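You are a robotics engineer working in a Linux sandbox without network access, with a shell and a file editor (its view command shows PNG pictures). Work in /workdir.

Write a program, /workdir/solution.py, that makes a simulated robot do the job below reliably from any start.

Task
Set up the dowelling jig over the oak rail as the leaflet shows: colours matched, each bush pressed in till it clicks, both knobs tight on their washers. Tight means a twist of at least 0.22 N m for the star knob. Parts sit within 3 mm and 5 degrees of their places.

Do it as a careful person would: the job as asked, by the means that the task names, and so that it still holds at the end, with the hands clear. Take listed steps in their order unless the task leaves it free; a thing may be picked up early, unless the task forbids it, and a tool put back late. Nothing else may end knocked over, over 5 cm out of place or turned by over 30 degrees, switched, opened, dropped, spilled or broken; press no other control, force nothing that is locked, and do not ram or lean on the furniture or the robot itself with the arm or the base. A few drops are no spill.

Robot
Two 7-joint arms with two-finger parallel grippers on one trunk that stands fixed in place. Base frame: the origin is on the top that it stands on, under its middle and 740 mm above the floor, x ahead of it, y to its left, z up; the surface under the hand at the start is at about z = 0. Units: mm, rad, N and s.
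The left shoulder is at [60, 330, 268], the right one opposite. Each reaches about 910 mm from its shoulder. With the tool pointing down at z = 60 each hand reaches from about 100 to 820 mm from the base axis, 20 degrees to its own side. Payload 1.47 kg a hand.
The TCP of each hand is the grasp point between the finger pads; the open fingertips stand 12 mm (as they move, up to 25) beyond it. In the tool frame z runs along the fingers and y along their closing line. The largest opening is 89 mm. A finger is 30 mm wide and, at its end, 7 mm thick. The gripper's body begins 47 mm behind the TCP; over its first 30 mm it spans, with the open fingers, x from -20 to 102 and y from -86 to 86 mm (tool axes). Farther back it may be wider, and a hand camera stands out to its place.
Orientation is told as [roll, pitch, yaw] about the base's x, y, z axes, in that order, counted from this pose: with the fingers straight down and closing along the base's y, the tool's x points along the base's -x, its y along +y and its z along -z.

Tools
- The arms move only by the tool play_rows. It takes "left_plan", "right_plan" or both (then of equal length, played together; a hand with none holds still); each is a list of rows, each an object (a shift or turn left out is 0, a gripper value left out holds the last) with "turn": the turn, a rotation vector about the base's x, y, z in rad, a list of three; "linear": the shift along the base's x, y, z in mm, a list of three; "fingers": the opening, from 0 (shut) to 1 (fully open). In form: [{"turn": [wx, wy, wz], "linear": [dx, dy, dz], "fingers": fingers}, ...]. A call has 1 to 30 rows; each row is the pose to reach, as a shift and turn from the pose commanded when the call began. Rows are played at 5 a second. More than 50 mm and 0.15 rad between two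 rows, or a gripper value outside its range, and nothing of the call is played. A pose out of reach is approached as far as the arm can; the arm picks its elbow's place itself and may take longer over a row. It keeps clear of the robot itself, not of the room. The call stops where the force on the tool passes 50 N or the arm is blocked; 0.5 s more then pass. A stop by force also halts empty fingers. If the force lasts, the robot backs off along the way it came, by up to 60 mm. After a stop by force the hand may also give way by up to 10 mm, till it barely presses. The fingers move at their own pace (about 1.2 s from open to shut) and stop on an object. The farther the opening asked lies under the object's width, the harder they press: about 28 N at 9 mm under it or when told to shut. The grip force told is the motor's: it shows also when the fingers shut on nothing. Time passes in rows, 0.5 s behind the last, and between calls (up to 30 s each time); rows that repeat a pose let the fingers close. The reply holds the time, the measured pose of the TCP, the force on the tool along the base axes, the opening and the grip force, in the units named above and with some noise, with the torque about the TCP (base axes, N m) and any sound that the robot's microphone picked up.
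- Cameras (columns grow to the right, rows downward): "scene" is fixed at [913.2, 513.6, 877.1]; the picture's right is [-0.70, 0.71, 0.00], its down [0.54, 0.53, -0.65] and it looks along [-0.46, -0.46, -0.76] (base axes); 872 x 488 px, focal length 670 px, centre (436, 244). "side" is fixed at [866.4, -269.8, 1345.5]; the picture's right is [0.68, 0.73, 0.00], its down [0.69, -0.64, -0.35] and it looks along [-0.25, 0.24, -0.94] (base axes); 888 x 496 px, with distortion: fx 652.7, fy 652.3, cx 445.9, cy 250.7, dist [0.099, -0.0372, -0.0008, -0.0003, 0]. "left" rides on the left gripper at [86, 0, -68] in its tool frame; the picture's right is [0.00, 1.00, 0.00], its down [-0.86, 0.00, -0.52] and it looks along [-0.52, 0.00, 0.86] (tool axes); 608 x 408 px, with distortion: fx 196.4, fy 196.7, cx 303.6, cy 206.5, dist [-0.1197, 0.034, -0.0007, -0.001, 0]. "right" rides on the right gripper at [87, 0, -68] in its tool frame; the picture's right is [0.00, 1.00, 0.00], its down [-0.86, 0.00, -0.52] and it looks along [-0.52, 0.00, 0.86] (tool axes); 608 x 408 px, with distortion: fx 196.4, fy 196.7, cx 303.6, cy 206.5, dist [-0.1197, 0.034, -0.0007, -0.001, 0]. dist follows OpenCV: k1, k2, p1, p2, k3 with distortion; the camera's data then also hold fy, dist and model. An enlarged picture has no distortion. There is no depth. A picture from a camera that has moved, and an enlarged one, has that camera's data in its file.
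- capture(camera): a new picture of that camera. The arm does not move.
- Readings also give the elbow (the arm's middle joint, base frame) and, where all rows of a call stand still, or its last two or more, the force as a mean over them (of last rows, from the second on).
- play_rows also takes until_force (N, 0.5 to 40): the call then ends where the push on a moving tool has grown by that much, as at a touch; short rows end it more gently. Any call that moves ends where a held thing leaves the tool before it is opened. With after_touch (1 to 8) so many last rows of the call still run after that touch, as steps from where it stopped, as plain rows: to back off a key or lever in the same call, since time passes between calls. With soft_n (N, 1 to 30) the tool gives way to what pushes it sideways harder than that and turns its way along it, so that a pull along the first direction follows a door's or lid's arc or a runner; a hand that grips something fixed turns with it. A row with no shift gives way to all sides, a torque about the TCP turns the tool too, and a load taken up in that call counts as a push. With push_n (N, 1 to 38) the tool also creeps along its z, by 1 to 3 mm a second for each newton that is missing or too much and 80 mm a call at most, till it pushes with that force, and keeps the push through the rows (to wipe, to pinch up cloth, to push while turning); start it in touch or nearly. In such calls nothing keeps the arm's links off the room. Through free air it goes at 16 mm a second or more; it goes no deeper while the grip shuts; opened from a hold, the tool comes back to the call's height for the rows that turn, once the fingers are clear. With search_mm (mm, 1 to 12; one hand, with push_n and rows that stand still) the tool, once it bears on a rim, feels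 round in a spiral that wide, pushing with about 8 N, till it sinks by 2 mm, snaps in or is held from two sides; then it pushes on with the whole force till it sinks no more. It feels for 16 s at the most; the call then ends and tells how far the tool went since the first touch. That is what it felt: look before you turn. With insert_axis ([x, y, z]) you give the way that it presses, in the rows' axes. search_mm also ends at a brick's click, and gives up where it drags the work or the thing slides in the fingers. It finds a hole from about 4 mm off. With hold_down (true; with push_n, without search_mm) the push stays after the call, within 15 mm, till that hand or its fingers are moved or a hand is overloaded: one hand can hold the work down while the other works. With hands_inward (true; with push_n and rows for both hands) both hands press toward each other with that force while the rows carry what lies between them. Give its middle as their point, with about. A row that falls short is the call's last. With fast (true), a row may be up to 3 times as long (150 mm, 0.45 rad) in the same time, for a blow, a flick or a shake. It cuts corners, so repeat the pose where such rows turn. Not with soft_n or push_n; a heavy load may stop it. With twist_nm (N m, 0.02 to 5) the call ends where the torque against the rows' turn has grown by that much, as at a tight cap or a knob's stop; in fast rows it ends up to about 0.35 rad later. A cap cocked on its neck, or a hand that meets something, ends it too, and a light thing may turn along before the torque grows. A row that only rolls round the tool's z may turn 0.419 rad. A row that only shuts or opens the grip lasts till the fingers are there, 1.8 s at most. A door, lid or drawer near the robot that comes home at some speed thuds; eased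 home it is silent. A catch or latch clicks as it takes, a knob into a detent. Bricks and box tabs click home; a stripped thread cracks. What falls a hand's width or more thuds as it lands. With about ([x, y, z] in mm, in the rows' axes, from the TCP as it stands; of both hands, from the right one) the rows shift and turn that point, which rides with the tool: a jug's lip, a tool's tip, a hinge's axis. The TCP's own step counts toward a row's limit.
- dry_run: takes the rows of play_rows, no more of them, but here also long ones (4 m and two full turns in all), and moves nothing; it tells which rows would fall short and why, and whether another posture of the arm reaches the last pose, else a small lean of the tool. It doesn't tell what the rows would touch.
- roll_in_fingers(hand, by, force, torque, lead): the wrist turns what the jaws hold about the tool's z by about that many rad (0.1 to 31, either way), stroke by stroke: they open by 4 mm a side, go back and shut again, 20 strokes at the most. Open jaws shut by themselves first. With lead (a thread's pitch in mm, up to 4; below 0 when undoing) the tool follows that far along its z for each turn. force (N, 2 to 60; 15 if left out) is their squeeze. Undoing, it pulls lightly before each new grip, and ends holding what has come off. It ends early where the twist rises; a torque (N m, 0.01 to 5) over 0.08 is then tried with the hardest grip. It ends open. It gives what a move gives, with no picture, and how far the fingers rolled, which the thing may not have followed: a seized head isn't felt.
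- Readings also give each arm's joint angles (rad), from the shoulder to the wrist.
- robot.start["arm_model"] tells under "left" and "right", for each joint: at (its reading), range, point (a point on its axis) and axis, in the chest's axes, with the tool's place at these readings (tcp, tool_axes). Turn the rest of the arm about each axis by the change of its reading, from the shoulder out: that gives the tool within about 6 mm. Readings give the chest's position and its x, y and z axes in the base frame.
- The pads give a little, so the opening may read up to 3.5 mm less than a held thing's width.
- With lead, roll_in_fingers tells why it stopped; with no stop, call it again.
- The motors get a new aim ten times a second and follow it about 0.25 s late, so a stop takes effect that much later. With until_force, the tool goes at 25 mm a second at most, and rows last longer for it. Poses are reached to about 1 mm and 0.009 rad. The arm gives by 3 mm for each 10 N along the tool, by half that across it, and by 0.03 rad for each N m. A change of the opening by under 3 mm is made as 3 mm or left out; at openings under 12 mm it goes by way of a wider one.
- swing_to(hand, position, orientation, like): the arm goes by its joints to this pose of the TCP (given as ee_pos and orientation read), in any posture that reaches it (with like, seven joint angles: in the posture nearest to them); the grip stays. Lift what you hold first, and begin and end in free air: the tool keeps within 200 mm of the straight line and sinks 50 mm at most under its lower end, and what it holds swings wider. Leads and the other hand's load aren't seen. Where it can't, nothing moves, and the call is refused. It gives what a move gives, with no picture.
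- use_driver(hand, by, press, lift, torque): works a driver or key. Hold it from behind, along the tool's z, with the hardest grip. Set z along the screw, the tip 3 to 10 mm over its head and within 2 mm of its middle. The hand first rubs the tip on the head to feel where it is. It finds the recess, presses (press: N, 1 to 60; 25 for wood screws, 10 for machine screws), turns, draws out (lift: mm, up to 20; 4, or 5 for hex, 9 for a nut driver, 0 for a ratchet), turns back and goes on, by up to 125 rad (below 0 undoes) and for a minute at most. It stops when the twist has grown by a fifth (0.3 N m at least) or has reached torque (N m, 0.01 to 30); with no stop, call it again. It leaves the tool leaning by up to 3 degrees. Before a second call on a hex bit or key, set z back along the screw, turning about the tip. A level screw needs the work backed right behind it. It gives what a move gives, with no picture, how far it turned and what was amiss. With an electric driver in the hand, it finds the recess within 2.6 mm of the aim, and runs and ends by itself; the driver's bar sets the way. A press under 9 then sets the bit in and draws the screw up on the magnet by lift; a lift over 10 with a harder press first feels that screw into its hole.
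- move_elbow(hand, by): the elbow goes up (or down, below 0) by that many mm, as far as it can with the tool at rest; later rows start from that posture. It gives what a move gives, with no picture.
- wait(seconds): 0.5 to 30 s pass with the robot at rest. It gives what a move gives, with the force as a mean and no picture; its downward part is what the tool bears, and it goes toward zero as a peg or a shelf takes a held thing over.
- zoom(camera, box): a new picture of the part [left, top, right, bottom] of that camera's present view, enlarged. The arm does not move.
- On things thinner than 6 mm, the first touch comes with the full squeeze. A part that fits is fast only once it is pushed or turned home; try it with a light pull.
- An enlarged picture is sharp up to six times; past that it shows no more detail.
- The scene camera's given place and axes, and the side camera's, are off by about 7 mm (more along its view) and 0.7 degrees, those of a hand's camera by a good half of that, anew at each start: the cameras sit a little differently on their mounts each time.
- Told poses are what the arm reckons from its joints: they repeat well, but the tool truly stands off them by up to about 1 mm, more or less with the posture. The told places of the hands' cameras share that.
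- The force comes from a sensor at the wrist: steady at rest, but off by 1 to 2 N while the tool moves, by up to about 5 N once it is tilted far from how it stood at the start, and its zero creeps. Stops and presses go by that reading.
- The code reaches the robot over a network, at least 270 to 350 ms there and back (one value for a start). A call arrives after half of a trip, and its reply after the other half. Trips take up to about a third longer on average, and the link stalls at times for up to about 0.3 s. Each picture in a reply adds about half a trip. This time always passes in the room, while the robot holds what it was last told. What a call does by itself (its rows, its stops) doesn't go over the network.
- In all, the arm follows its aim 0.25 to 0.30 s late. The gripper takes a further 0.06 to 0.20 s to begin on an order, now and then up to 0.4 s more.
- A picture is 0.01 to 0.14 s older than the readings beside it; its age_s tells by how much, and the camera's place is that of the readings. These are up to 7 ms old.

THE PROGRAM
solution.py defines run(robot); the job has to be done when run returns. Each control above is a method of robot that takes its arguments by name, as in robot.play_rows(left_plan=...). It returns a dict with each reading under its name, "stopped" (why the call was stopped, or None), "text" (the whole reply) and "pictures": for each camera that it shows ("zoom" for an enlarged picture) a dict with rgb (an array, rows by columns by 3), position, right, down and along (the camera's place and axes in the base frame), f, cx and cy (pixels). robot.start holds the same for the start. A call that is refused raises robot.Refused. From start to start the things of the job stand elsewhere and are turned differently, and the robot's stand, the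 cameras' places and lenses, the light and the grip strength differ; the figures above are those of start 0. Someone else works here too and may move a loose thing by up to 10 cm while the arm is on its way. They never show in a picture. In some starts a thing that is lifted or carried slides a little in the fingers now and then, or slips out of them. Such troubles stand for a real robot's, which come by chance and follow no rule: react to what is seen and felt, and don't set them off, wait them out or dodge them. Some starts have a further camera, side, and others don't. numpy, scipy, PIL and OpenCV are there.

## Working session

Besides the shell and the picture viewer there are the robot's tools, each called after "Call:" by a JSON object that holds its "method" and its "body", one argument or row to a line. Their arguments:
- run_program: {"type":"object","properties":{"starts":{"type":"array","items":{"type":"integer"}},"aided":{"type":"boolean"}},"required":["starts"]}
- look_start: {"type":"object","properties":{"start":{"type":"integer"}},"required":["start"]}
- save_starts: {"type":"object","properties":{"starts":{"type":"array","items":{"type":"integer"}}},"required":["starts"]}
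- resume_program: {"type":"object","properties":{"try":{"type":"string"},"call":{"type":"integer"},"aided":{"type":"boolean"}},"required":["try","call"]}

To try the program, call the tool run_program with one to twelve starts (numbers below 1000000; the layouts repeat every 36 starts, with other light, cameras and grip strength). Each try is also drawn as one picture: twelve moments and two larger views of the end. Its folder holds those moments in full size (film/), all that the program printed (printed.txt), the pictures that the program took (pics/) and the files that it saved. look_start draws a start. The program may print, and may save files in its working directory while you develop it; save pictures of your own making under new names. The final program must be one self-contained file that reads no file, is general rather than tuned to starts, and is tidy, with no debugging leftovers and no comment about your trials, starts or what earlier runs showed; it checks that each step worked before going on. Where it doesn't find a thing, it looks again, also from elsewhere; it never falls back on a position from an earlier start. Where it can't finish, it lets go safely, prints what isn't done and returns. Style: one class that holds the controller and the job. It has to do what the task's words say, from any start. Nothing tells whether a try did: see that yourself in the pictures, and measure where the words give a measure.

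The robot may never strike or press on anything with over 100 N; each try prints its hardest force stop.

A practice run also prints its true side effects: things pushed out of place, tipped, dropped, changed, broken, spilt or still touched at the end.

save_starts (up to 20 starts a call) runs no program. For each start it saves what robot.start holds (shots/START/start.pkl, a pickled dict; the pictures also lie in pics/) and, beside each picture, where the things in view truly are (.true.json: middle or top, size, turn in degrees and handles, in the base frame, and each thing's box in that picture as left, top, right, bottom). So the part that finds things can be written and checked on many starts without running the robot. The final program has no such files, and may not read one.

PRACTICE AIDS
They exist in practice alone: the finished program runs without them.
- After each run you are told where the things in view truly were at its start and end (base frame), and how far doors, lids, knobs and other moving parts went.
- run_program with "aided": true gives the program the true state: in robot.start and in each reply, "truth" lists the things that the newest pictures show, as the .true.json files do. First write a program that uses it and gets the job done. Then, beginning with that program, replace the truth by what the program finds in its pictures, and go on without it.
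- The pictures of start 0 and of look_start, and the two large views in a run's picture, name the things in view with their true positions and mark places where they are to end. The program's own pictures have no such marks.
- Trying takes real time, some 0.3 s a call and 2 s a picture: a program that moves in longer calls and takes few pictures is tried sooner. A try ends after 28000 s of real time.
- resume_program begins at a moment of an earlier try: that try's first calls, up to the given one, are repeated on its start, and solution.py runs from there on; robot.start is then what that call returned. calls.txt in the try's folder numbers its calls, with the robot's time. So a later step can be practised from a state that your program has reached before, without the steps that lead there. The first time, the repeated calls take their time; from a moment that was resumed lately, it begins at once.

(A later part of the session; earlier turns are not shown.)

```bash
cd /workdir && cat dev/p4_seeing.py
```

```text
    # -------------------------------------------------------------- seeing

    @staticmethod
    def optics(picture):
        axes = Rotation.from_matrix(np.c_[picture["right"], picture["down"], picture["along"]]).as_matrix()
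        return dict(told=pose(picture["position"], axes), dist=picture.get("dist"),
                    f=np.array([picture["f"], picture.get("fy", picture["f"])]),
                    centre=np.array([picture["cx"], picture["cy"]]) - 0.5)

    def read_lens(self, hand):
        """A hand camera's optics, its place on the tool, and the gains that give the bench its colour."""
        pictures = self.state.get("pictures", {})
        picture = pictures.get(hand) or self.call("capture", camera=hand)["pictures"][hand]
        rgb = picture["rgb"].reshape(-1, 3).astype(np.float32)
        green = (rgb[:, 1] > 1.12 * rgb[:, 0]) & (rgb[:, 1] > 1.05 * rgb[:, 2]) & (rgb[:, 1] > 40)
        lens = self.optics(picture)
        return dict(lens, on_tool=inverse(self.tool(hand)) @ lens["told"], size=picture["rgb"].shape[1::-1],
                    gain=np.float32([0.77, 1, 0.885]) / np.median(rgb[green] if green.any() else rgb, 0))

    def look(self, hand, low, high):
        """An enlarged picture of a box of the camera's view, with all that is needed to measure in it."""
        size = np.array(self.lens[hand]["size"])
        half = np.clip(((np.array(high) - low) / size).max(), 0.17, 1) * size / 2
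        middle = np.clip((np.array(high) + low) / 2, half, size - half)
        box = np.r_[middle - half, middle + half].round().astype(int).tolist()
        picture = self.call("zoom", camera=hand, box=box)["pictures"]["zoom"]
        view, other = self.optics(picture), HANDS[hand == "left"]
        own = [s for s in placed(hand_model(self.opening(hand)), self.tool(hand)) if not s.get("lens")]
        return dict(view, T=view["told"] @ self.mount[hand], hand=hand, tool=self.tool(hand),
                    rgb=cv2.GaussianBlur(picture["rgb"] * self.lens[hand]["gain"], (0, 0), 0.7),
                    doubt=0.3 if hand in self.calibrated else 2.0,
                    own=own + placed(self.load(hand), self.tool(hand)), fingers=own,
                    robot=self.columns() + self.robot_solids(other, self.joints(other), self.opening(other)))

    def close_up(self, hand, corners, pad):
        """A picture of what lies between the corners and up to `pad` mm round them."""
        lens = self.lens[hand]
        eye = self.tool(hand) @ lens["on_tool"] @ self.mount[hand]
        uv = project(dict(lens, T=eye), corners)
        pad *= lens["f"] / max((corners.mean(0) - eye[:3, 3]) @ eye[:3, 2], 20)
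        return self.look(hand, np.clip(uv.min(0) - pad, 0, lens["size"]), np.clip(uv.max(0) + pad, 0, lens["size"]))

    def overview(self, attempt):
        """Pictures of the whole bench from high above, from other places at each attempt."""
        views = []
        for hand in HANDS:
            self.rise(hand, TALLEST + 70)
        for hand, side in zip(HANDS, (1, -1)):
            for x, y in ((280, 220), (560, 360), (680, 90)):
                spot = np.array([x + 50 * (attempt % 2), side * (y + 70 * ((attempt + 1) % 3 - 1)), 400])
                targets = np.array([pose(spot - back * X, turn(yaw * Z) @ turn(0.15 * Y) @ DOWN)
                                    for back in (0, 50) for yaw in (0, 0.3, -0.3)])
                Q, cost = self.postures(hand, targets, self.obstacles(hand), FULL_OPENING, self.held[hand])
                best = np.argmin(cost + np.arange(len(cost)))
                if np.isfinite(cost[best]):
                    self.travel(hand, Q[best], targets[best])
                    size = np.array(self.lens[hand]["size"])
                    views += [self.look(hand, size * (u, v), size * (u + 0.5, v + 0.5))
                              for u in (0.03, 0.47) for v in (0, 0.35)]
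        return views

    def vantages(self, point, far, count, hands=HANDS):
        """Take a hand's camera to places from which it sees a point from different sides; yields the hand."""
        tours = []
        for hand in hands:
            eye = self.lens[hand]["on_tool"] @ self.mount[hand]
            choices = list(itertools.product(np.arange(12) * np.pi / 6, (-0.4, -0.1, 0.2, 0.8), (1, 1.45)))
            turns = [turn(yaw * Z) @ turn(tilt * Y) @ DOWN for yaw, tilt, _ in choices]
            ranges = far * np.array(choices)[:, 2]
            targets = np.array([pose(point - R @ apply(eye, d * unit(Z - 0.12 * Y)), R) for R, d in zip(turns, ranges)])
            obstacles = self.obstacles(hand)
            cost = self.postures(hand, targets, obstacles, self.opening(hand), self.held[hand])[1]
            cost += 2.5 * ranges / far + 4 * bool(self.held[hand])
            sights = unit((targets @ eye)[:, :3, 3] - point)
            cost += 3 * ramp(np.arccos(sights[:, 2]), 0.55, 1.1) + 9 * (targets[:, 2, 3] < 105)
            for s in obstacles + self.columns():
                if s["corners"][:, 2].max() > 90:
                    cost[trace(s, point, sights, 12) < ranges] += 6
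            chosen, total = [], 0.0 if hand == self.active else 1.5
            for _ in range(count):
                best = cost.argmin()
                chosen, total = chosen + [targets[best]], total + cost[best]
                cost += 5 * ramp(np.arccos(np.clip(sights @ sights[best], -1, 1)), 0.75, 0.1)
            tours.append((total, hand, chosen))
        total, hand, chosen = min(tours, key=lambda tour: tour[0])
        if not np.isfinite(total):
            raise RuntimeError("no camera can get a close look")
        for target in chosen:
            Q, cost = self.postures(hand, target[None], self.obstacles(hand), self.opening(hand), self.held[hand])
            if np.isfinite(cost[0]):
                self.travel(hand, Q[0], target)
                yield hand

    def calibrate(self, hand):
        """Find how the camera really sits on the hand, from its views of the fingers and of the bed."""
        bed, shots = self.things["bed"], []
        self.set_fingers(hand, 40)
        for _ in self.vantages(apply(bed, PLATE_TOP * Z), 290, 3, [hand]):
            fingers = placed(hand_model(self.opening(hand))[:8], self.tool(hand))
            shots.append((self.close_up(hand, corners_of([s for s in fingers if s["paint"]]), 8), fingers))
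            shots.append((self.close_up(hand, corners_of(MODELS["bed"], bed), 20), None))
        prior, gone = np.diag(1 / np.square([12, 12, 0.4, 0.001, 0.001, 0.05] + [3.5] * 3 + [0.006] * 3)), np.zeros(12)
        for reach in (7, 6, 5, 4, 3, 2.2, 1.5, 1, 0.7, 0.5, 0.4, 0.4):
            normal, pull = prior.copy(), -prior @ gone
            for view, fingers in shots:
                view.update(T=view["told"] @ self.mount[hand], doubt=0.2 if fingers else 0.6)
                R, eye, solids = view["T"][:3, :3], view["T"][:3, 3], fingers or placed(MODELS["bed"], bed)
                others = [] if fingers else in_line(view, solids, view["own"] + view["robot"] + self.scene("bed"))
                J, misfit = equations(view, solids, others, reach * (0.7 if fingers else 1), eye)
                of_bed = np.c_[J[:, :3], J[:, 3:] + np.cross(eye - bed[:3, 3], J[:, :3])] * (fingers is None)
                J = np.c_[of_bed, -J[:, :3] @ R, -J[:, 3:] @ R]
                normal, pull = normal + J.T @ J, pull + J.T @ misfit
            step = np.linalg.solve(normal, pull)
            bed, gone = pose(bed[:3, 3] + step[:3], turn(step[3:6]) @ bed[:3, :3]), gone + step
            self.mount[hand] = self.mount[hand] @ pose(step[6:9], turn(step[9:]))
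        self.calibrated.add(hand)
        self.things["bed"] = level(bed)

    # ------------------------------------------------------------- finding

    def paint_maps(self, views):
        """A function that gives the bench's map of a paint, less what the known things account for."""
        leaflet = placed(MODELS["leaflet"][:1], self.things["leaflet"]) if "leaflet" in self.things else []
        for view in views:
            view["T"] = view["told"] @ self.mount[view["hand"]]
            view["sight"] = sight_map(view, view["own"] + view["robot"] + TRUNK + leaflet)

        def maps(paint, height):
            image = paint_map(views, paint, height)
            for name, T in self.things.items():
                for s in placed(self.model(name), T):
                    if name == "leaflet" or s["paint"] in (paint, *RIVALS.get(paint, ())):
                        blank(image, s, 4 + 0.4 * abs(s["corners"][:, 2].max() - height) * (name != "leaflet"))
            return image

        return maps

    def map_bench(self, views):
        """Where the bench top is bare, and how far it extends."""
        self.bare = (self.paint_maps(views)("green", 0) > 0.5).astype(np.uint8)
        _, labels, stats, _ = cv2.connectedComponentsWithStats(
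            cv2.morphologyEx(self.bare, cv2.MORPH_OPEN, np.ones((5, 5))))
        top = np.isin(labels, 1 + np.flatnonzero(stats[1:, cv2.CC_STAT_AREA] > 1500)).astype(np.uint8)
        if not top.any():
            raise RuntimeError("the bench top isn't seen")
        self.bench = cv2.fillConvexPoly(top, cv2.convexHull(cv2.findNonZero(top)), 1)
        for s in TRUNK + self.columns():
            blank(self.bench, s, 16)

    def missing(self):
        """The parts whose whereabouts aren't known."""
        known = [*self.things, *self.done, *(load[0] for load in self.held.values() if load)]
        return [name for name in PARTS if name not in known]

    def find_large(self, name, views, guesses=()):
        """Find one of the large things in the overview; tells whether it is there."""
        model, loose = self.model(name), name in ("rail", "bar")
        self.things.pop(name, None)
        heights = {"rail": [16], "bar": [6, 22]}.get(name, [0])
        seen = sightings(model, heights, self.paint_maps(views), self.bench, 3)
        starts = [T for score, T in seen if score > max(0.3, 0.8 * seen[0][0])]
        if name == "board":
            starts = [T @ pose(R=turn(k * np.pi / 2 * Z)) for T in starts[:1] for k in range(4)]
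        spread = (12, 12, 6, 0.2, 0.2, 0.1) if loose else (12, 12, 0.5, 0.001, 0.001, 0.1)
        fits = [fit(model, T, views, self.scene(), spread, WIDE[:-2]) for T in [*starts, *guesses]]
        T, score = max(fits, key=lambda f: f[1], default=(None, 0))
        if score > 0.25:
            self.things[name] = T
        return name in self.things

    def find_round(self, spots):
        """Look at (kinds, point) spots from close by, and tell which part is there and how it lies."""
        found = []
        while spots:
            near = [np.linalg.norm(p - spots[0][1]) < 150 for _, p in spots]
            group, spots = [s for s, n in zip(spots, near) if n], [s for s, n in zip(spots, near) if not n]
            shots = [[self.close_up(hand, p[None], 38) for _, p in group]
                     for hand in self.vantages(np.mean([p for _, p in group], 0), 260, 2)]
            for (kinds, p), pair in zip(group, zip(*shots)):
                fits = [(*fit_round(MODELS[k], p, pair, self.scene()), k) for k in kinds]
                found.append(max(fits, key=lambda f: f[1]))
        for T, score, k in sorted(found, key=lambda f: -f[1]):
            free = [name for name in self.missing() if kind(name) == k]
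            taken = [self.things[name][:3, 3] for name in self.things if is_round(name)]
            if free and score > 0.45 and all(np.linalg.norm(p - T[:3, 3]) > 9 for p in taken):
                self.things[free[0]] = T

    def spot_round(self, views, extra):
        """Where the overview shows something like the round parts that are still missing."""
        missing, spots = [kind(name) for name in self.missing()], []
        for kinds in (["red"], ["blue"], ["yellow", "washer"], ["knob"]):
            wanted = sum(k in kinds for k in missing)
            if wanted:
                seen = sightings(MODELS[kinds[-1]], (4, 16, 28), self.paint_maps(views), self.bench, wanted + extra)
                spots += [(kinds, T[:3, 3]) for _, T in seen]
        return spots

    def survey(self):
        """Find everything anew."""
        self.surveys += 1
        views = self.overview(self.surveys - 1)
        before, self.things = self.things, {}
        self.map_bench(views)
        if not all(self.find_large(name, views) for name in ("leaflet", "bed")):
            self.things = before
            raise RuntimeError("the bed or the leaflet isn't found")
        for hand in sorted(set(HANDS) - self.calibrated, key=lambda hand: hand != self.active):
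            self.calibrate(hand)
        for view in views:
            view["doubt"] = 0.8
        guesses = {name: [T] for name, T in before.items()}
        for name in self.missing()[:bool(before)]:
            guesses.setdefault(name, []).append(self.things["bed"] @ home(name))
        guesses["leaflet"] = [self.things["leaflet"]]
        for name in ("leaflet", "board", "rail", "bar", "tray"):
            if name not in PARTS or name in self.missing():
                self.find_large(name, views, guesses.get(name, ()))
        self.things.setdefault("leaflet", guesses["leaflet"][0])
        self.find_round(self.spot_round(views, 0))
        self.find_round(self.spot_round(views, 2) + [([kind(name)], T[:3, 3]) for name in self.missing()
                                                     if is_round(name) for T in guesses.get(name, ())])

    def examine(self, name):
        """Measure a thing anew from two sides, near where it should be.

        Outlines tell a small tilt poorly, so a part over its place counts as level unless it looks clearly otherwise.
        """
        guess, model, scene = self.things[name], self.model(name), self.scene(name)
        far, pad, corners = (220, 42, guess[None, :3, 3]) if is_round(name) else (270, 25, corners_of(model, guess))
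        views = [self.close_up(hand, corners, pad) for hand in self.vantages(guess[:3, 3], far, 2)]
        starts = spun(guess, 18)[:3] if kind(name) == "knob" else [guess]
        spread = (6, 6, 0.6, 0.002, 0.002, 0.1) if name == "bed" else (6, 6, 5, 0.15, 0.15, 0.2)
        fits = [fit(model, start, views, scene, spread, reaches) for start in starts for reaches in (NARROW, WIDE)]
        if is_round(name) and max(score for _, score in fits) < 0.75:
            fits.append(fit_round(model, guess[:3, 3], views, scene))
        if name != "bed" and self.over_home(name):
            seat = apply(self.things["bed"], home(name)[:3, 3])
            for start, z in itertools.product(starts, (seat[2], guess[2, 3])):
                T, score = fit(model, shifted(level(start), (*seat[:2], z) - start[:3, 3] * (1, 1, 0)), views, scene,
                               (2, 2, 3, 0.01, 0.01, 0.2), NARROW[2:])
                fits.append((T, 1.1 * score))
        T, score = max(fits, key=lambda f: f[1])
        if score < 0.45:
            raise RuntimeError(f"the {name} isn't where it was")
        self.things[name] = level(T) if name == "bed" else T

    def glance(self, hand, name, spread):
        """Measure a thing anew in one picture from where the hand is; tells whether it is still about there.

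        A thing that such a picture has missed, and that closer looks then found unmoved, counts as there.
        """
        before, model = self.things[name], self.model(name)
        view = self.close_up(hand, corners_of(model, before), 14)
        T, score = fit(model, before, [view], self.scene(name), spread, NARROW)
        unmoved = np.linalg.norm(self.unseen.pop(name, np.inf) - before[:3, 3]) < 2.5
        if score < 0.5 or np.linalg.norm(T[:3, 3] - before[:3, 3]) > 5:
            if not unmoved:
                self.unseen[name] = before[:3, 3]
            return unmoved
        self.things[name] = level(T) if name == "bed" else T
        return True

    def measure_held(self, hand):
        """Find how the part really sits between the fingers; tells whether it is seen there."""
        (name, expected), tool, scene = self.held[hand], self.tool(hand), self.scene()
        model, axes, expected = self.model(name), tool[:3, :3], shifted(expected, -expected[1, 3] * Y)
        view = self.close_up(hand, corners_of(model, tool @ expected), 12)
        views = [dict(view, own=view["fingers"])]
        spread = (4, 0.25, 4, 0.012, 0.15, 0.03 if is_round(name) else 0.008)
        fits = [fit(model, tool @ expected, views, scene, spread, NARROW[skip:], axes) for skip in (3, 0)]
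        if max(score for _, score in fits) < 0.7:
            starts = [tool @ pose(shift) @ pose(expected[:3, 3], turn(lean * Y) @ expected[:3, :3])
                      for shift in (-7 * X, 7 * X, 6 * Z) for lean in ((-0.4, 0, 0.4) if is_round(name) else (0,))]
            fits += [fit(model, start, views, scene, spread, WIDE, axes) for start in starts]
        T, score = max(fits, key=lambda f: f[1] + 0.02 * (f is fits[0]))
        if score > 0.35:
            self.held[hand] = name, inverse(tool) @ T
        return score > 0.35
```

```bash
cd /workdir && cat dev/p6_job.py dev/p9_run.py
```

```text
    # ------------------------------------------------------------ handling

    def lower(self, hand, target, force, **options):
        """Go down to a pose till something bears the hand up; returns how far above the pose that is."""
        self.slide(hand, target, 4, until_force=force, **options)
        return float(self.tool(hand)[2, 3] - target[2, 3])

    def lift(self, hand):
        self.slide(hand, shifted(self.tool(hand), HOVER * Z), 8)

    def reach_round(self, hand, name, target):
        """Bring the open fingers down round a part."""
        self.slide(hand, shifted(target, 0.5 * HOVER * Z), until_force=10)
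        if self.lower(hand, target, 6) > 3.5:
            raise RuntimeError(f"the fingers meet something over the {name}")

    def check_load(self, hand):
        """Make sure that a hand still holds its part, and measure how."""
        name = self.held[hand][0]
        if self.opening(hand) < 3:
            raise RuntimeError(f"the {name} has left the fingers")
        if not self.measure_held(hand):
            raise RuntimeError(f"the {name} isn't seen in the fingers")

    def pick(self, name, move):
        """Take a part and lift it; tells whether it still lay where the move was planned for."""
        hand, grip, before = move["hand"], move["grip"], self.things[name]
        self.set_fingers(hand, move["width"] + move["gap"])
        self.travel(hand, move["posture"], shifted(move["part"] @ grip, HOVER * Z))
        if not self.glance(hand, name, (4, 4, 1.2, 0.03, 0.03, 0.1)):
            return False
        target = self.things[name] @ inverse(before) @ move["part"] @ grip
        self.reach_round(hand, name, target)
        self.set_fingers(hand, 0)
        if not -5 < self.opening(hand) - move["width"] < 5:
            self.set_fingers(hand, move["width"] + move["gap"])
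            raise RuntimeError(f"the fingers didn't close on the {name} as planned")
        del self.things[name]
        self.held[hand] = name, inverse(self.tool(hand)) @ target @ inverse(grip)
        self.lift(hand)
        self.check_load(hand)
        return True

    def push(self, name, move):
        """Push a part along the bench with the shut fingers."""
        hand, tool = move["hand"], move["tool"]
        self.set_fingers(hand, 50)
        self.travel(hand, move["posture"], shifted(tool, HOVER * Z))
        if self.glance(hand, name, (4, 4, 1.2, 0.03, 0.03, 0.1)):
            self.set_fingers(hand, 0)
            self.reach_round(hand, name, tool)
            self.slide(hand, shifted(self.tool(hand), move["shift"]), 3, until_force=8)
            self.slide(hand, shifted(self.tool(hand), -4 * unit(move["shift"])))
            self.things[name], self.pushed[name] = move["goal"], unit(move["shift"])
            self.lift(hand)
            self.set_fingers(hand, 50)

    def carry(self, hand, goals):
        """Bring the held part over the handiest of the goals and return that one, or None."""
        (name, in_hand), width = self.held[hand], self.opening(hand)
        tools = goals @ inverse(in_hand)
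        Q, cost = self.arm_cost(hand, name, tools, self.hand_cost(name, tools, (width, width + 7), 3), width,
                                self.held[hand])
        if not np.isfinite(cost).any():
            return None
        self.travel(hand, Q[cost.argmin()], shifted(tools[cost.argmin()], HOVER * Z))
        return goals[cost.argmin()]

    def release(self, hand):
        name, T = self.held[hand][0], self.tool(hand) @ self.held[hand][1]
        self.set_fingers(hand, self.opening(hand) + 8)
        self.things[name], self.held[hand] = T, None
        self.lift(hand)

    def put_down(self, hand, goal):
        """Set the held part down on the bench under it, till it just rests."""
        target = goal @ inverse(self.held[hand][1])
        self.slide(hand, shifted(target, 20 * Z), until_force=8)
        self.lower(hand, shifted(target, -8 * Z), 3)
        self.release(hand)

    def lay_aside(self, hand):
        """Put the held part down on some free spot: upright if the grip allows it, else as it is held."""
        name, in_hand = self.held[hand]
        solids = hand_model(self.opening(hand))[:8] + self.load(hand)
        for R in (np.eye(3), DOWN @ in_hand[:3, :3]):
            goals = self.resting_places(name, [R])
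            if len(goals) and not np.array_equal(R, np.eye(3)):
                goals[:, 2, 3] += 2 - lowest(solids, goals[0] @ inverse(in_hand))
            goal = self.carry(hand, goals)
            if goal is not None:
                return self.put_down(hand, goal)
        raise RuntimeError(f"there is no room to put the {name} down")

    def step_aside(self, hand, way):
        """Move a long part to one side, so that it doesn't hide what lies under it."""
        targets = np.array([shifted(self.tool(hand), side * way) for side in (-80, 80, -55, 55, 0)])
        Q, reached = self.solve(hand, targets, np.tile(self.joints(hand), (len(targets), 1)))
        room = self.room(hand, Q, self.obstacles(hand), *self.swept_points(self.opening(hand), self.held[hand]))
        self.slide(hand, targets[np.argmax(reached & (room > -8))], 20)

    def insert(self, hand, goal):
        """Put the held part into its place from above, feeling for it if need be, and let it go."""
        name, over = self.held[hand][0], self.tool(hand)
        entry, put_in = ENTRY[kind(name)], PUT_IN[kind(name)]
        spin = inverse(self.things["bed"])[:3, :3] @ goal[:3, :3]
        if not is_round(name):
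            self.step_aside(hand, goal[:3, 1])
        if not self.glance(hand, "bed", (3, 3, 0.6, 0.002, 0.002, 0.02)):
            raise RuntimeError("the bed isn't where it was")
        if not is_round(name):
            self.slide(hand, over, 20)
        seat = self.things["bed"] @ pose(home(name)[:3, 3], spin)
        self.check_load(hand)
        for _ in range(3):
            self.slide(hand, shifted(seat, (entry + 15) * Z) @ inverse(self.held[hand][1]), 6, until_force=10)
            self.check_load(hand)
            target = seat @ inverse(self.held[hand][1])
            self.slide(hand, shifted(target, (entry + 3) * Z), 6, until_force=10)
            if self.lower(hand, shifted(target, -2 * Z), 6, soft_n=1.5) - 2 > put_in:
                self.play(hand, [{}, {}], push_n=8, search_mm=4, insert_axis=[0, 0, -1])
            if self.tool(hand)[2, 3] - target[2, 3] < put_in + 1:
                return self.release(hand)
            self.slide(hand, shifted(self.tool(hand), 15 * Z), 6)
        raise RuntimeError(f"the {name} doesn't go into its place")

    def press(self, name):
        """Push a bush with the shut finger tips, harder and harder; tells whether it has clicked."""
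        tools = spun(pose(self.things[name][:3, 3] + (6 + finger_tip(0)) * Z, DOWN), 24)
        free = self.hand_cost(name, tools, (0,), 2)
        options = [(*self.arm_cost(hand, name, tools, free + (hand != self.active), 0), hand) for hand in HANDS]
        Q, cost, hand = min(options, key=lambda option: option[1].min())
        if not np.isfinite(cost.min()):
            raise RuntimeError(f"no hand gets over the {name} bush")
        target, before = tools[cost.argmin()], self.things[name]
        self.set_fingers(hand, 50)
        self.travel(hand, Q[cost.argmin()], shifted(target, HOVER * Z))
        if not self.glance(hand, name, (3, 3, 1, 0.03, 0.03, 0.1)):
            raise RuntimeError(f"the {name} bush isn't where it was")
        target = shifted(target, self.things[name][:3, 3] - before[:3, 3])
        self.set_fingers(hand, 0)
        self.slide(hand, shifted(target, 8 * Z), until_force=10)
        if abs(self.lower(hand, shifted(target, -6 * Z), 3) - 6) > 4:
            raise RuntimeError(f"the {name} bush isn't felt where it is seen")
        clicks = self.clicks
        for force in (18, 28, 38, 43, 47):
            if self.clicks == clicks:
                ease = ARM_GIVE / 2 * self.force(hand) * (1, 1, 0)
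                if force <= 38:
                    self.play(hand, [{"linear": ease.tolist()}] * 4, push_n=force)
                else:
                    deeper = ARM_GIVE * (force - self.force(hand)[2])
                    self.play(hand, [{"linear": (ease - deeper * Z).tolist()}] * 4)
        self.slide(hand, shifted(target, HOVER * Z), 8)
        self.set_fingers(hand, 50)
        return self.clicks > 0

    def roll(self, hand, by, step, sink=0.0, **options):
        """Turn the upright tool clockwise about its axis, by at most `step` a row."""
        count = int(np.ceil(abs(by) / step))
        self.play(hand, [{"turn": [0, 0, -by * s], "linear": [0, 0, -sink * s]}
                         for s in np.arange(1, count + 1) / count], **options)

    def wind(self, hand, stroke):
        """Grip a knob, turn it by one stroke and let go; tells whether it then holds against the twist."""
        zero, tight = self.twist(hand), False
        self.set_fingers(hand, 0)
        gripped = -5 < self.opening(hand) - KNOB_FLATS < 7
        if gripped:
            self.roll(hand, stroke, 0.11, THREAD_PITCH * stroke / (2 * np.pi), twist_nm=TIGHTENING)
            for _ in range(8 if self.state["stopped"] else 0):
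                self.play(hand, [{"turn": [0, 0, -0.012]}] * 2)
                tight = self.twist(hand) - zero > TIGHTENING
                if tight:
                    break
        strained = np.linalg.norm(self.force(hand)) > 18
        self.set_fingers(hand, KNOB_CLEAR)
        if not gripped or (strained and not tight):
            raise RuntimeError("the fingers aren't on the knob's middle")
        return tight

    def screw(self, name, by):
        """Screw a knob down stroke by stroke, by so much at the most; tells whether it has come tight."""
        hand, posture, start, stroke = self.strokes(name)
        before, tight, turned = self.things[name], False, 0.0
        self.set_fingers(hand, KNOB_CLEAR)
        self.travel(hand, posture, shifted(start, HOVER * Z))
        if not self.glance(hand, name, (3, 3, 1, 0.02, 0.02, 0.1)):
            raise RuntimeError(f"the {name} isn't where it was")
        self.reach_round(hand, name, shifted(start, self.things[name][:3, 3] - before[:3, 3]))
        while by > 0.2 and not tight:
            if turned > 0.1:
                self.roll(hand, -turned, 0.14)
            tight = self.wind(hand, min(stroke, by))
            turned = stroke / 2 + wrapped(heading(start[:3, 0]) - heading(self.tool(hand)[:3, 0]) - stroke / 2)
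            by -= max(turned, 0.2)
        self.things[name][2, 3] = home(name)[2, 3]
        self.lift(hand)
        return tight

    def tighten(self, name):
        """Draw a knob tight. Alone it would lever the bar up, so the first one stops just short of its washer."""
        if any(kind(other) == "knob" for other in self.done):
            if not self.screw(name, 60):
                raise RuntimeError(f"the {name} turns and doesn't come tight")
        else:
            gap = self.things[name][2, 3] - home(name)[2, 3]
            self.screw(name, 2 * np.pi * ((THREAD_RUN if gap > 4.5 else gap) - 0.6) / THREAD_PITCH)

    # ----------------------------------------------------------------- job

    def holder(self, name):
        return next((hand for hand in HANDS if self.held[hand] and self.held[hand][0] == name), None)

    def bring(self, name):
        """Move a part one step on toward its place: into it, or to where it can be gripped better."""
        goals, final = self.homes(name), True
        if not self.holder(name):
            move = self.plan(name)
            if "shift" in move:
                self.push(name, move)
            if "shift" in move or not self.pick(name, move):
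                return self.examine(name)
            if not move["final"]:
                goals, final = move["goal"][None], False
        hand = self.holder(name)
        goal = self.carry(hand, goals)
        if goal is None:
            self.lay_aside(hand)
        elif final:
            self.insert(hand, goal)
        else:
            self.check_load(hand)
            self.put_down(hand, goal)
        self.examine(name)
        if final and not self.in_place(name, self.things[name]):
            self.examine("bed")

    def claim(self, name):
        """Of two parts that are alike, give a name to the one that is in the named place, or to any that is known."""
        for twin in [other for other in self.things if other != name and kind(other) == kind(name)]:
            if name in self.missing() or self.in_place(name, self.things[twin]):
                swap = {name: twin, twin: name}
                self.things = {swap.get(other, other): T for other, T in self.things.items()}
        if name in self.missing():
            raise RuntimeError(f"the {name} isn't found")

    def install(self, name):
        """Get a part into its place and make it fast; one that is there already is tried once more."""
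        if name in self.done:
            self.done.remove(name)
            self.things[name] = self.things["bed"] @ home(name)
        self.claim(name)
        if name in self.things and self.over_home(name):
            self.examine(name)
        for moves in itertools.count():
            self.claim(name)
            if name in self.things and self.in_place(name, self.things[name]):
                break
            if moves == 8:
                raise RuntimeError(f"the {name} doesn't come to its place")
            self.bring(name)
        if name in COLOURS and not (self.press(name) or self.press(name)):
            self.faults.append(f"the {name} bush wasn't heard to click")
        if kind(name) == "knob":
            self.tighten(name)
        if name in COLOURS or kind(name) == "knob":
            self.examine(name)
            off = apply(inverse(self.things["bed"] @ home(name)), self.things[name][:3, 3])
            if off[2] > 3 or not self.in_place(name, self.things[name]):
                raise RuntimeError(f"the {name} doesn't sit right")
        del self.things[name]
        self.done.append(name)

    def back_off(self):
        """Get the hands clear of the bench, and note where a part may lie that has left them."""
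        for hand in HANDS:
            if self.held[hand]:
                self.set_fingers(hand, 0)
            if self.held[hand] and self.opening(hand) < 3:
                (name, in_hand), self.held[hand] = self.held[hand], None
                T = self.tool(hand) @ in_hand
                fall = min(T[2, 3], *(trace(s, T[:3, 3], -Z[None], 6)[0] for s in self.scene()))
                self.things[name] = shifted(T, -max(fall - 6, 0) * Z)
            if self.tool(hand)[2, 3] < 200:
                self.lift(hand)

    def persist(self, name):
        """Install a part; after a setback get clear, find everything anew and go on. Tells whether it worked."""
        self.clicks = 0
        for attempt in range(7):
            try:
                if attempt or not self.things:
                    self.back_off()
                    self.survey()
                    for hand in HANDS:
                        if self.held[hand] and not self.measure_held(hand):
                            self.lay_aside(hand)
                self.install(name)
                return True
            except Exception as setback:
                print(f"Setback: {setback}.")
        return False

    def withdraw(self):
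        """Put down what is still held and take the hands clear."""
        for hand in sorted(HANDS, key=lambda hand: hand != self.active):
            try:
                self.back_off()
                if self.held[hand]:
                    self.lay_aside(hand)
                self.park(hand)
            except Exception as setback:
                print(f"Setback: {setback}.")

    def run(self):
        """Follow the leaflet; once both knobs are on, each is drawn tight again in turn."""
        steps = [*PARTS, "knob 1", "knob 2"]
        while steps and self.persist(steps[0]):
            steps.pop(0)
        self.withdraw()
        self.faults += [f"the {name} isn't fixed in its place" for name in PARTS if name in steps]
        print("Not done: " + "; ".join(self.faults) + "." if self.faults else "The jig is set up.")


def run(robot):
    JigSetter(robot).run()
```

```bash
cd /workdir && cat dev/p3_motion.py
```

```text
class JigSetter:
    """The controller of both arms and the job that they do."""

    def __init__(self, robot):
        self.robot = robot
        self.state = dict(robot.start)
        self.random = np.random.default_rng(0)
        self.arms = {hand: self.read_arm(hand) for hand in HANDS}
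        self.rest = {hand: self.rest_posture(hand) for hand in HANDS}
        self.mount = {hand: np.eye(4) for hand in HANDS}
        self.lens = {hand: self.read_lens(hand) for hand in HANDS}
        self.calibrated = set()
        self.active = None                  # the hand that is not at rest
        self.things = {}                    # name -> pose, for all that lies loose
        self.held = dict.fromkeys(HANDS)    # (name, pose in the tool frame) of what a hand holds
        self.done = []                      # the parts that are in their places
        self.bench = None                   # map of the bench top
        self.bare = None                    # map of where nothing lies on it
        self.unseen = {}                    # name -> where a glance has failed to see a thing
        self.barred = {hand: [] for hand in HANDS}      # postures that an arm has failed to reach
        self.pushed = {}                    # name -> the way in which a part was last pushed
        self.surveys = 0
        self.clicks = 0                     # heard since the work on the present part began
        self.faults = []

    # ------------------------------------------------------------ readings

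    def call(self, control, **arguments):
        reply = getattr(self.robot, control)(**arguments)
        self.state.update({key: value for key, value in reply.items() if key != "pictures"})
        self.clicks += any(sound in str(reply.get("heard")) for sound in ("snap", "click"))
        return reply

    def tool(self, hand):
        R = Rotation.from_euler("xyz", self.state[f"{hand}_orientation"]).as_matrix()
        return pose(self.state[f"{hand}_ee_pos"], R @ DOWN)

    def joints(self, hand):
        return np.array(self.state[f"{hand}_joint angles"], float)

    def opening(self, hand):
        return float(self.state[f"{hand}_opening"])

    def force(self, hand):
        return np.array(self.state[f"{hand}_force"], float)

    def twist(self, hand):
        """The torque that resists a clockwise turn of the upright tool."""
        return float(self.state[f"{hand}_wrist_torque"][2])

    # ---------------------------------------------------------- kinematics

    def read_arm(self, hand):
        """An arm's joint twists, and balls that cover its links, at its first readings."""
        model = self.state["arm_model"][hand]
        chest = pose(self.state["chest position"], np.array(self.state["chest axes"]).T)
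        points, axes = apply(chest, model["point"]), np.array(model["axis"]) @ chest[:3, :3].T
        twists = np.zeros((7, 4, 4))
        for twist, point, axis in zip(twists, points, unit(axes)):
            twist[:3, :3] = np.cross(np.eye(3), axis)
            twist[:3, 3] = np.cross(point, axis)
        tool = chest @ pose(model["tcp"], Rotation.from_matrix(np.array(model["tool_axes"]).T).as_matrix())
        shoulder, elbow, wrist = points[0], points[3], points[4]
        side = -np.sign(shoulder[1])
        upper, fore = unit(points[2] - shoulder), axes[4] * np.sign(axes[4] @ (wrist - elbow))
        balls = [(0, shoulder - z * Z, 62 - z / 24) for z in (0, 50, 100, 145, 190, 235)]
        balls += [(2, shoulder + along * upper + side * out * axes[1], 57)
                  for along, out in ((0, 60), (70, 55), (130, 15), (190, 0), (250, 0))]
        balls += [(3, elbow + out * axes[3], 57) for out in (-55, 0, 55)]
        balls += [(4, wrist - back * fore, 55) for back in (320, 250)]
        balls += [(5, wrist - back * fore - side * out * axes[5], 47)
                  for back, out in ((175, 15), (115, 45), (55, 58), (0, 58), (0, 0))]
        balls += [(6, (wrist + apply(tool, -230 * Z)) / 2, 47)]
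        link, centres, radii = (np.array(column) for column in zip(*balls))
        low, high = np.array(model["range"]).T + [[0.1], [-0.1]]
        low[3] = max(low[3], STRETCHED_ELBOW)
        return dict(at=np.array(model["at"]), low=low, high=high, twists=twists, points=points, axes=axes,
                    tool=tool, link=link, centres=np.c_[centres, np.ones(len(centres))], radii=radii)

    def links(self, hand, Q):
        """The displacement of the base and of each link, for each posture in Q."""
        arm = self.arms[hand]
        a = (Q - arm["at"])[..., None, None]
        turns = np.eye(4) + np.sin(a) * arm["twists"] + (1 - np.cos(a)) * (arm["twists"] @ arm["twists"])
        chain = [np.broadcast_to(np.eye(4), (len(Q), 4, 4))]
        for j in range(7):
            chain.append(chain[-1] @ turns[:, j])
        return np.stack(chain, 1)

    def tools(self, hand, Q):
        return self.links(hand, Q)[:, 7] @ self.arms[hand]["tool"]

    def balls(self, hand, links):
        arm = self.arms[hand]
        return (links[:, arm["link"], :3] @ arm["centres"][..., None])[..., 0]

    def solve(self, hand, targets, seeds):
        """Postures near the seeds that reach the target poses, and which of them do."""
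        arm, Q, rounds = self.arms[hand], np.array(seeds, float), 26
        for i in range(rounds + 1):
            links = self.links(hand, Q)
            tool = links[:, 7] @ arm["tool"]
            error = np.c_[(targets[:, :3, 3] - tool[:, :3, 3]) / 300,
                          turn_vector(targets[:, :3, :3] @ tool[:, :3, :3].transpose(0, 2, 1))]
            if i == rounds:
                break
            axes = (links[:, :7, :3, :3] @ arm["axes"][..., None])[..., 0]
            points = (links[:, :7, :3, :3] @ arm["points"][..., None])[..., 0] + links[:, :7, :3, 3]
            J = np.concatenate([np.cross(axes, tool[:, None, :3, 3] - points) / 300, axes], 2)
            pull = np.zeros_like(Q)
            if i < rounds - 6:
                pull[:, 2] = 0.5 * (seeds[:, 2] - Q[:, 2])
            rest = error - (pull[:, None] @ J)[:, 0]
            damping = (0.02 if i < rounds - 10 else 0.001) * np.eye(6)
            step = pull + (J @ np.linalg.solve(J.transpose(0, 2, 1) @ J + damping, rest[..., None]))[..., 0]
            Q += step / np.maximum(1, np.abs(step[:, :6]).max(1, keepdims=True) / 0.5)
            Q[:, :6] = np.clip(Q[:, :6], arm["low"][:6], arm["high"][:6])
        Q[:, 6] = wrapped(Q[:, 6])
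        return Q, (np.linalg.norm(error, axis=1) < 0.004) & (np.abs(Q[:, 6]) < arm["high"][6])

    def seeds(self, hand, targets, swivel=0.0, roll=0.0):
        """Rough elbow-up postures for the target poses; with the forearm rolled over they reach nearer the base."""
        arm = self.arms[hand]
        wrist = targets[:, :3, 3] - 250 * targets[:, :3, 2] - arm["points"][0]
        far = np.clip(np.linalg.norm(wrist, axis=1) + 50 * abs(roll), 200, 680)
        Q = np.zeros((len(targets), 7))
        Q[:, 0] = np.arctan2(wrist[:, 1], wrist[:, 0]) * np.sign(arm["axes"][0][2]) - swivel
        Q[:, 1], Q[:, 2], Q[:, 3], Q[:, 4] = far / 350 - 1.2, swivel, 3.5 - far / 290, roll
        Q[:, 5] = (np.pi - Q[:, 3] - Q[:, 1]) * (-1 if roll else 1)
        twist = turn_vector(self.tools(hand, Q)[:, :3, :3].transpose(0, 2, 1) @ targets[:, :3, :3])[:, 2]
        Q[:, 6] = twist * np.sign(arm["axes"][6] @ arm["tool"][:3, 2])
        return Q

    def rest_posture(self, hand):
        shoulder = self.arms[hand]["points"][0]
        R = turn(np.sign(shoulder[1]) * 0.95 * Z)
        target = pose(shoulder * (1, 1, 0) + R @ (290, 0, 370), R @ DOWN)[None]
        seed = self.seeds(hand, target)
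        posture = self.solve(hand, target, seed)[0][0]
        posture[6] = 0.0
        return posture

    # ---------------------------------------------------------- collisions

    def model(self, name):
        """The solids of a thing; the bed's include those of the parts that are in their places."""
        extra = [s for part in self.done for s in placed(MODELS[kind(part)], home(part))] if name == "bed" else []
        return MODELS[kind(name)] + extra

    def scene(self, skip=None):
        """The solids of the trunk and of all known things."""
        things = [placed(self.model(name), T) for name, T in self.things.items() if name != skip]
        return TRUNK + [s for solids in things for s in solids if s["half"].min() > 0.2]

    def load(self, hand):
        """The solids of what a hand holds, in its tool frame."""
        return placed(self.model(self.held[hand][0]), self.held[hand][1])[:2] if self.held[hand] else []

    def robot_solids(self, hand, posture, opening):
        links = self.links(hand, posture[None])
        balls = [ball(c, r) for c, r in zip(self.balls(hand, links)[0], self.arms[hand]["radii"])]
        return balls + placed(hand_model(opening) + self.load(hand), links[0, 7] @ self.arms[hand]["tool"])

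    def columns(self):
        """The solids of the arms' fixed bases."""
        return [cylinder(None, 64, (0, 300), self.arms[hand]["points"][0][:2]) for hand in HANDS]

    def obstacles(self, hand, skip=None, resting=True):
        """What a hand has to keep clear of, with the other arm at rest or as it stands now."""
        other = HANDS[hand == "left"]
        arm = self.robot_solids(other, self.rest[other] if resting else self.joints(other), 89)
        return self.scene(skip) + [dict(s, margin=10) for s in arm]

    def room(self, hand, Q, obstacles, points, margins):
        """The room that an arm and the given points of its tool have in each posture."""
        arm, links = self.arms[hand], self.links(hand, Q)
        tools, balls, link = links[:, 7] @ arm["tool"], self.balls(hand, links), arm["link"]
        floor = 0.0 if "leaflet" in self.things else TALLEST
        at = points @ tools[:, :3, :3].transpose(0, 2, 1) + tools[:, None, :3, 3]
        room = np.minimum(clearance(at, margins, obstacles, floor),
                          clearance(balls[:, link > 2], arm["radii"][link > 2] + 12, obstacles))
        room = np.minimum(room, np.minimum(tools[:, 0, 3] - 30, 600 - tools[:, 2, 3]))
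        for posture in self.barred[hand]:
            room[np.abs(Q - posture).max(1) < 0.2] = -10
        for own, radii, against in ((at, margins * 0 + 8, link < 5),
                                    (balls[:, link > 4], arm["radii"][link > 4], link < 3)):
            gaps = np.linalg.norm(own[:, :, None] - balls[:, None, against], axis=-1)
            room = np.minimum(room, (gaps - radii[:, None] - arm["radii"][against]).min((1, 2)))
        return room

    def swept_points(self, opening, load=None):
        """The points of a hand on its way, with those of what it carries."""
        points, margins = hand_points(round(opening), False)
        if load:
            solids = placed(MODELS[kind(load[0])], load[1])
            extra = np.vstack([surface(s, 25) for s in solids[:2] if s["half"].min() > 0.2])
            points, margins = np.vstack([points, extra]), np.r_[margins, np.full(len(extra), 12)]
        return points, margins

    def postures(self, hand, targets, obstacles, opening, load=None, below=None):
        """The best free posture for each target pose and its cost, infinite where there is none.

        `below` holds the poses to which the hand then has to go on in a straight line.
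        """
        arm, count = self.arms[hand], len(targets)
        now = self.joints(hand) if hand == self.active else self.rest[hand]
        seeds = [np.tile(now, (count, 1))] if hand == self.active else []
        seeds += [self.seeds(hand, targets, swivel, roll)
                  for swivel, roll in ((0, 0), (1, 0), (-1, 0), (1, -2.6), (-1, 2.6), (0.3, -2.6), (-0.3, 2.6))]
        Q, good = self.solve(hand, np.tile(targets, (len(seeds), 1, 1)), np.vstack(seeds))
        index = np.flatnonzero(good)
        cost = np.full(len(Q), np.inf)
        if len(index):
            P = Q[index]
            room = self.room(hand, P, obstacles, *self.swept_points(opening, load))
            ends = P
            if below is not None:
                ends, reached = self.solve(hand, below[index % count], P)
                points, margins = hand_points(round(opening), False)
                body = points[:, 2] < -45
                room = np.minimum(room, self.room(hand, ends, obstacles, points[body], margins[body] * 0))
                room[~reached | (np.abs(ends - P).max(1) > 0.7)] = -99
            slack = np.minimum(np.minimum(P, ends) - arm["low"], arm["high"] - np.maximum(P, ends))
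            cost[index] = (0.12 * np.abs((P - now) * JOINT_WEIGHTS).sum(1) + 0.25 * np.abs(P[:, 2])
                           + 0.1 * np.abs(P[:, 4]) + 0.6 * ramp(slack, 0.35, 0).sum(1) + 0.02 * (20 - room))
            cost[index[room < -4]] = np.inf
        best = cost.reshape(len(seeds), count).argmin(0) * count + np.arange(count)
        return Q[best], cost[best]

    # -------------------------------------------------------------- motion

    def route(self, hand, goal, obstacles):
        """Postures that lead from the present one to the goal through free air."""
        arm, start = self.arms[hand], self.joints(hand)
        swept = self.swept_points(self.opening(hand), self.held[hand])
        ends = np.array([start, goal])
        least = min(0.0, self.room(hand, ends, obstacles, *swept).min()) - 2

        def free(a, b):
            steps = int(np.abs((b - a) * JOINT_WEIGHTS).sum() / 0.07) + 3
            return self.room(hand, np.linspace(a, b, steps), obstacles, *swept).min() >= least

        if free(start, goal):
            return [goal]
        seeds = np.repeat(ends, 6, 0)
        raised = self.tools(hand, seeds)
        raised[:, 2, 3] += np.tile((50, 110, 190, 110, 200, 290), 2)
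        inward = (arm["points"][0] - raised[:, :3, 3])[:, :2]
        raised[:, :2, 3] += (inward - 330 * unit(inward)) * np.tile((0, 0, 0, 0.6, 0.6, 1), 2)[:, None]
        raised = self.solve(hand, raised, seeds)[0]
        for spread in (0.25, 0.6):
            share = self.random.uniform(size=(50, 1))
            extra = raised[self.random.integers(6, size=50)] * share
            extra += raised[self.random.integers(6, 12, size=50)] * (1 - share)
            extra[10:] += self.random.normal(0, spread, (40, 7))
            extra = np.clip(np.vstack([raised, extra]), arm["low"], arm["high"])
            nodes = np.vstack([ends, extra[self.room(hand, extra, obstacles, *swept) >= least + 2]])
            lengths = np.linalg.norm((nodes[:, None] - nodes) * JOINT_WEIGHTS, axis=-1) + 0.3
            checked = set()
            while len(checked) < 250:
                before = dijkstra(lengths, indices=0, return_predecessors=True)[1]
                if before[1] < 0:
                    break
                path = [1]
                while path[-1] != 0:
                    path.append(before[path[-1]])
                for a, b in zip(path, path[1:]):
                    if (a, b) not in checked:
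                        checked.add((a, b))
                        if not free(nodes[a], nodes[b]):
                            lengths[a, b] = lengths[b, a] = 0
                            break
                else:
                    return list(nodes[path[-2::-1]])
        raise RuntimeError(f"no free way for the {hand} arm")

    def swing(self, hand, posture, target=None):
        """Go to a posture by the joints, in legs so short that they are accepted and keep near a straight line."""
        line = np.linspace(self.joints(hand), posture, 13)
        tools = self.tools(hand, line)
        p, target = tools[:, :3, 3], tools[-1] if target is None else target
        stray = np.linalg.norm(np.cross(p - p[0], unit(p[-1] - p[0])), axis=1).max()
        if stray < 140 and p[:, 2].min() > min(p[0, 2], p[-1, 2]) - 30:
            try:
                self.call("swing_to", hand=hand, position=target[:3, 3].tolist(), like=posture.tolist(),
                          orientation=Rotation.from_matrix(target[:3, :3] @ DOWN).as_euler("xyz").tolist())
                return self.check_arrival(hand, target)
            except self.robot.Refused:
                if np.abs(line[-1] - line[0]).max() < 0.3:
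                    self.slide(hand, target)
                    return self.check_arrival(hand, target, posture)
        self.swing(hand, line[6])
        self.swing(hand, posture, target)

    def check_arrival(self, hand, target, *doubted):
        """Make sure that a hand has come to a pose; if not, the doubted postures aren't tried again."""
        if np.linalg.norm(self.tool(hand)[:3, 3] - target[:3, 3]) > 12:
            self.barred[hand] += doubted
            raise RuntimeError(f"the {hand} arm stopped short: {self.state['stopped']}")

    def park(self, hand):
        if np.abs(self.joints(hand) - self.rest[hand]).max() > 0.25:
            for posture in self.route(hand, self.rest[hand], self.obstacles(hand, resting=False)):
                self.swing(hand, posture)

    def travel(self, hand, posture, target):
        """Bring a hand to a pose through free air, with the other one out of its way."""
        if hand != self.active:
            self.park(HANDS[hand == "left"])
            self.active = hand
        route = self.route(hand, posture, self.obstacles(hand, resting=False))
        for via in route[:-1]:
            self.swing(hand, via)
        self.swing(hand, posture, target)

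    def play(self, hand, rows, **options):
        return self.call("play_rows", **{f"{hand}_plan": rows}, **options)

    def slide(self, hand, target, step=12.0, **options):
        """Move the tool straight to a pose, by at most `step` mm a row."""
        now = self.tool(hand)
        shift, spin = target[:3, 3] - now[:3, 3], turn_vector(target[:3, :3] @ now[:3, :3].T)
        count = int(np.clip(np.ceil(max(np.linalg.norm(shift) / step, np.linalg.norm(spin) / 0.07)), 1, 30))
        rows = [{"linear": (shift * s).tolist(), "turn": (spin * s).tolist()}
                for s in np.arange(1, count + 1) / count]
        return self.play(hand, rows, **options)

    def set_fingers(self, hand, opening):
        self.play(hand, [{"fingers": float(np.clip(opening / FULL_OPENING, 0, 1))}])

    def rise(self, hand, height):
        """Lift the tool straight up, drawing it in if the arm would be too stretched."""
        target = self.tool(hand)
        target[2, 3] = max(target[2, 3], height)
        inward = unit((self.arms[hand]["points"][0] - target[:3, 3]) * (1, 1, 0))
        tries = np.array([shifted(target, inward * d) for d in (0, 20, 40, 70)])
        good = self.solve(hand, tries, np.tile(self.joints(hand), (4, 1)))[1]
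        if target[2, 3] > self.tool(hand)[2, 3] + 2:
            self.slide(hand, tries[good.argmax()], 25)
```

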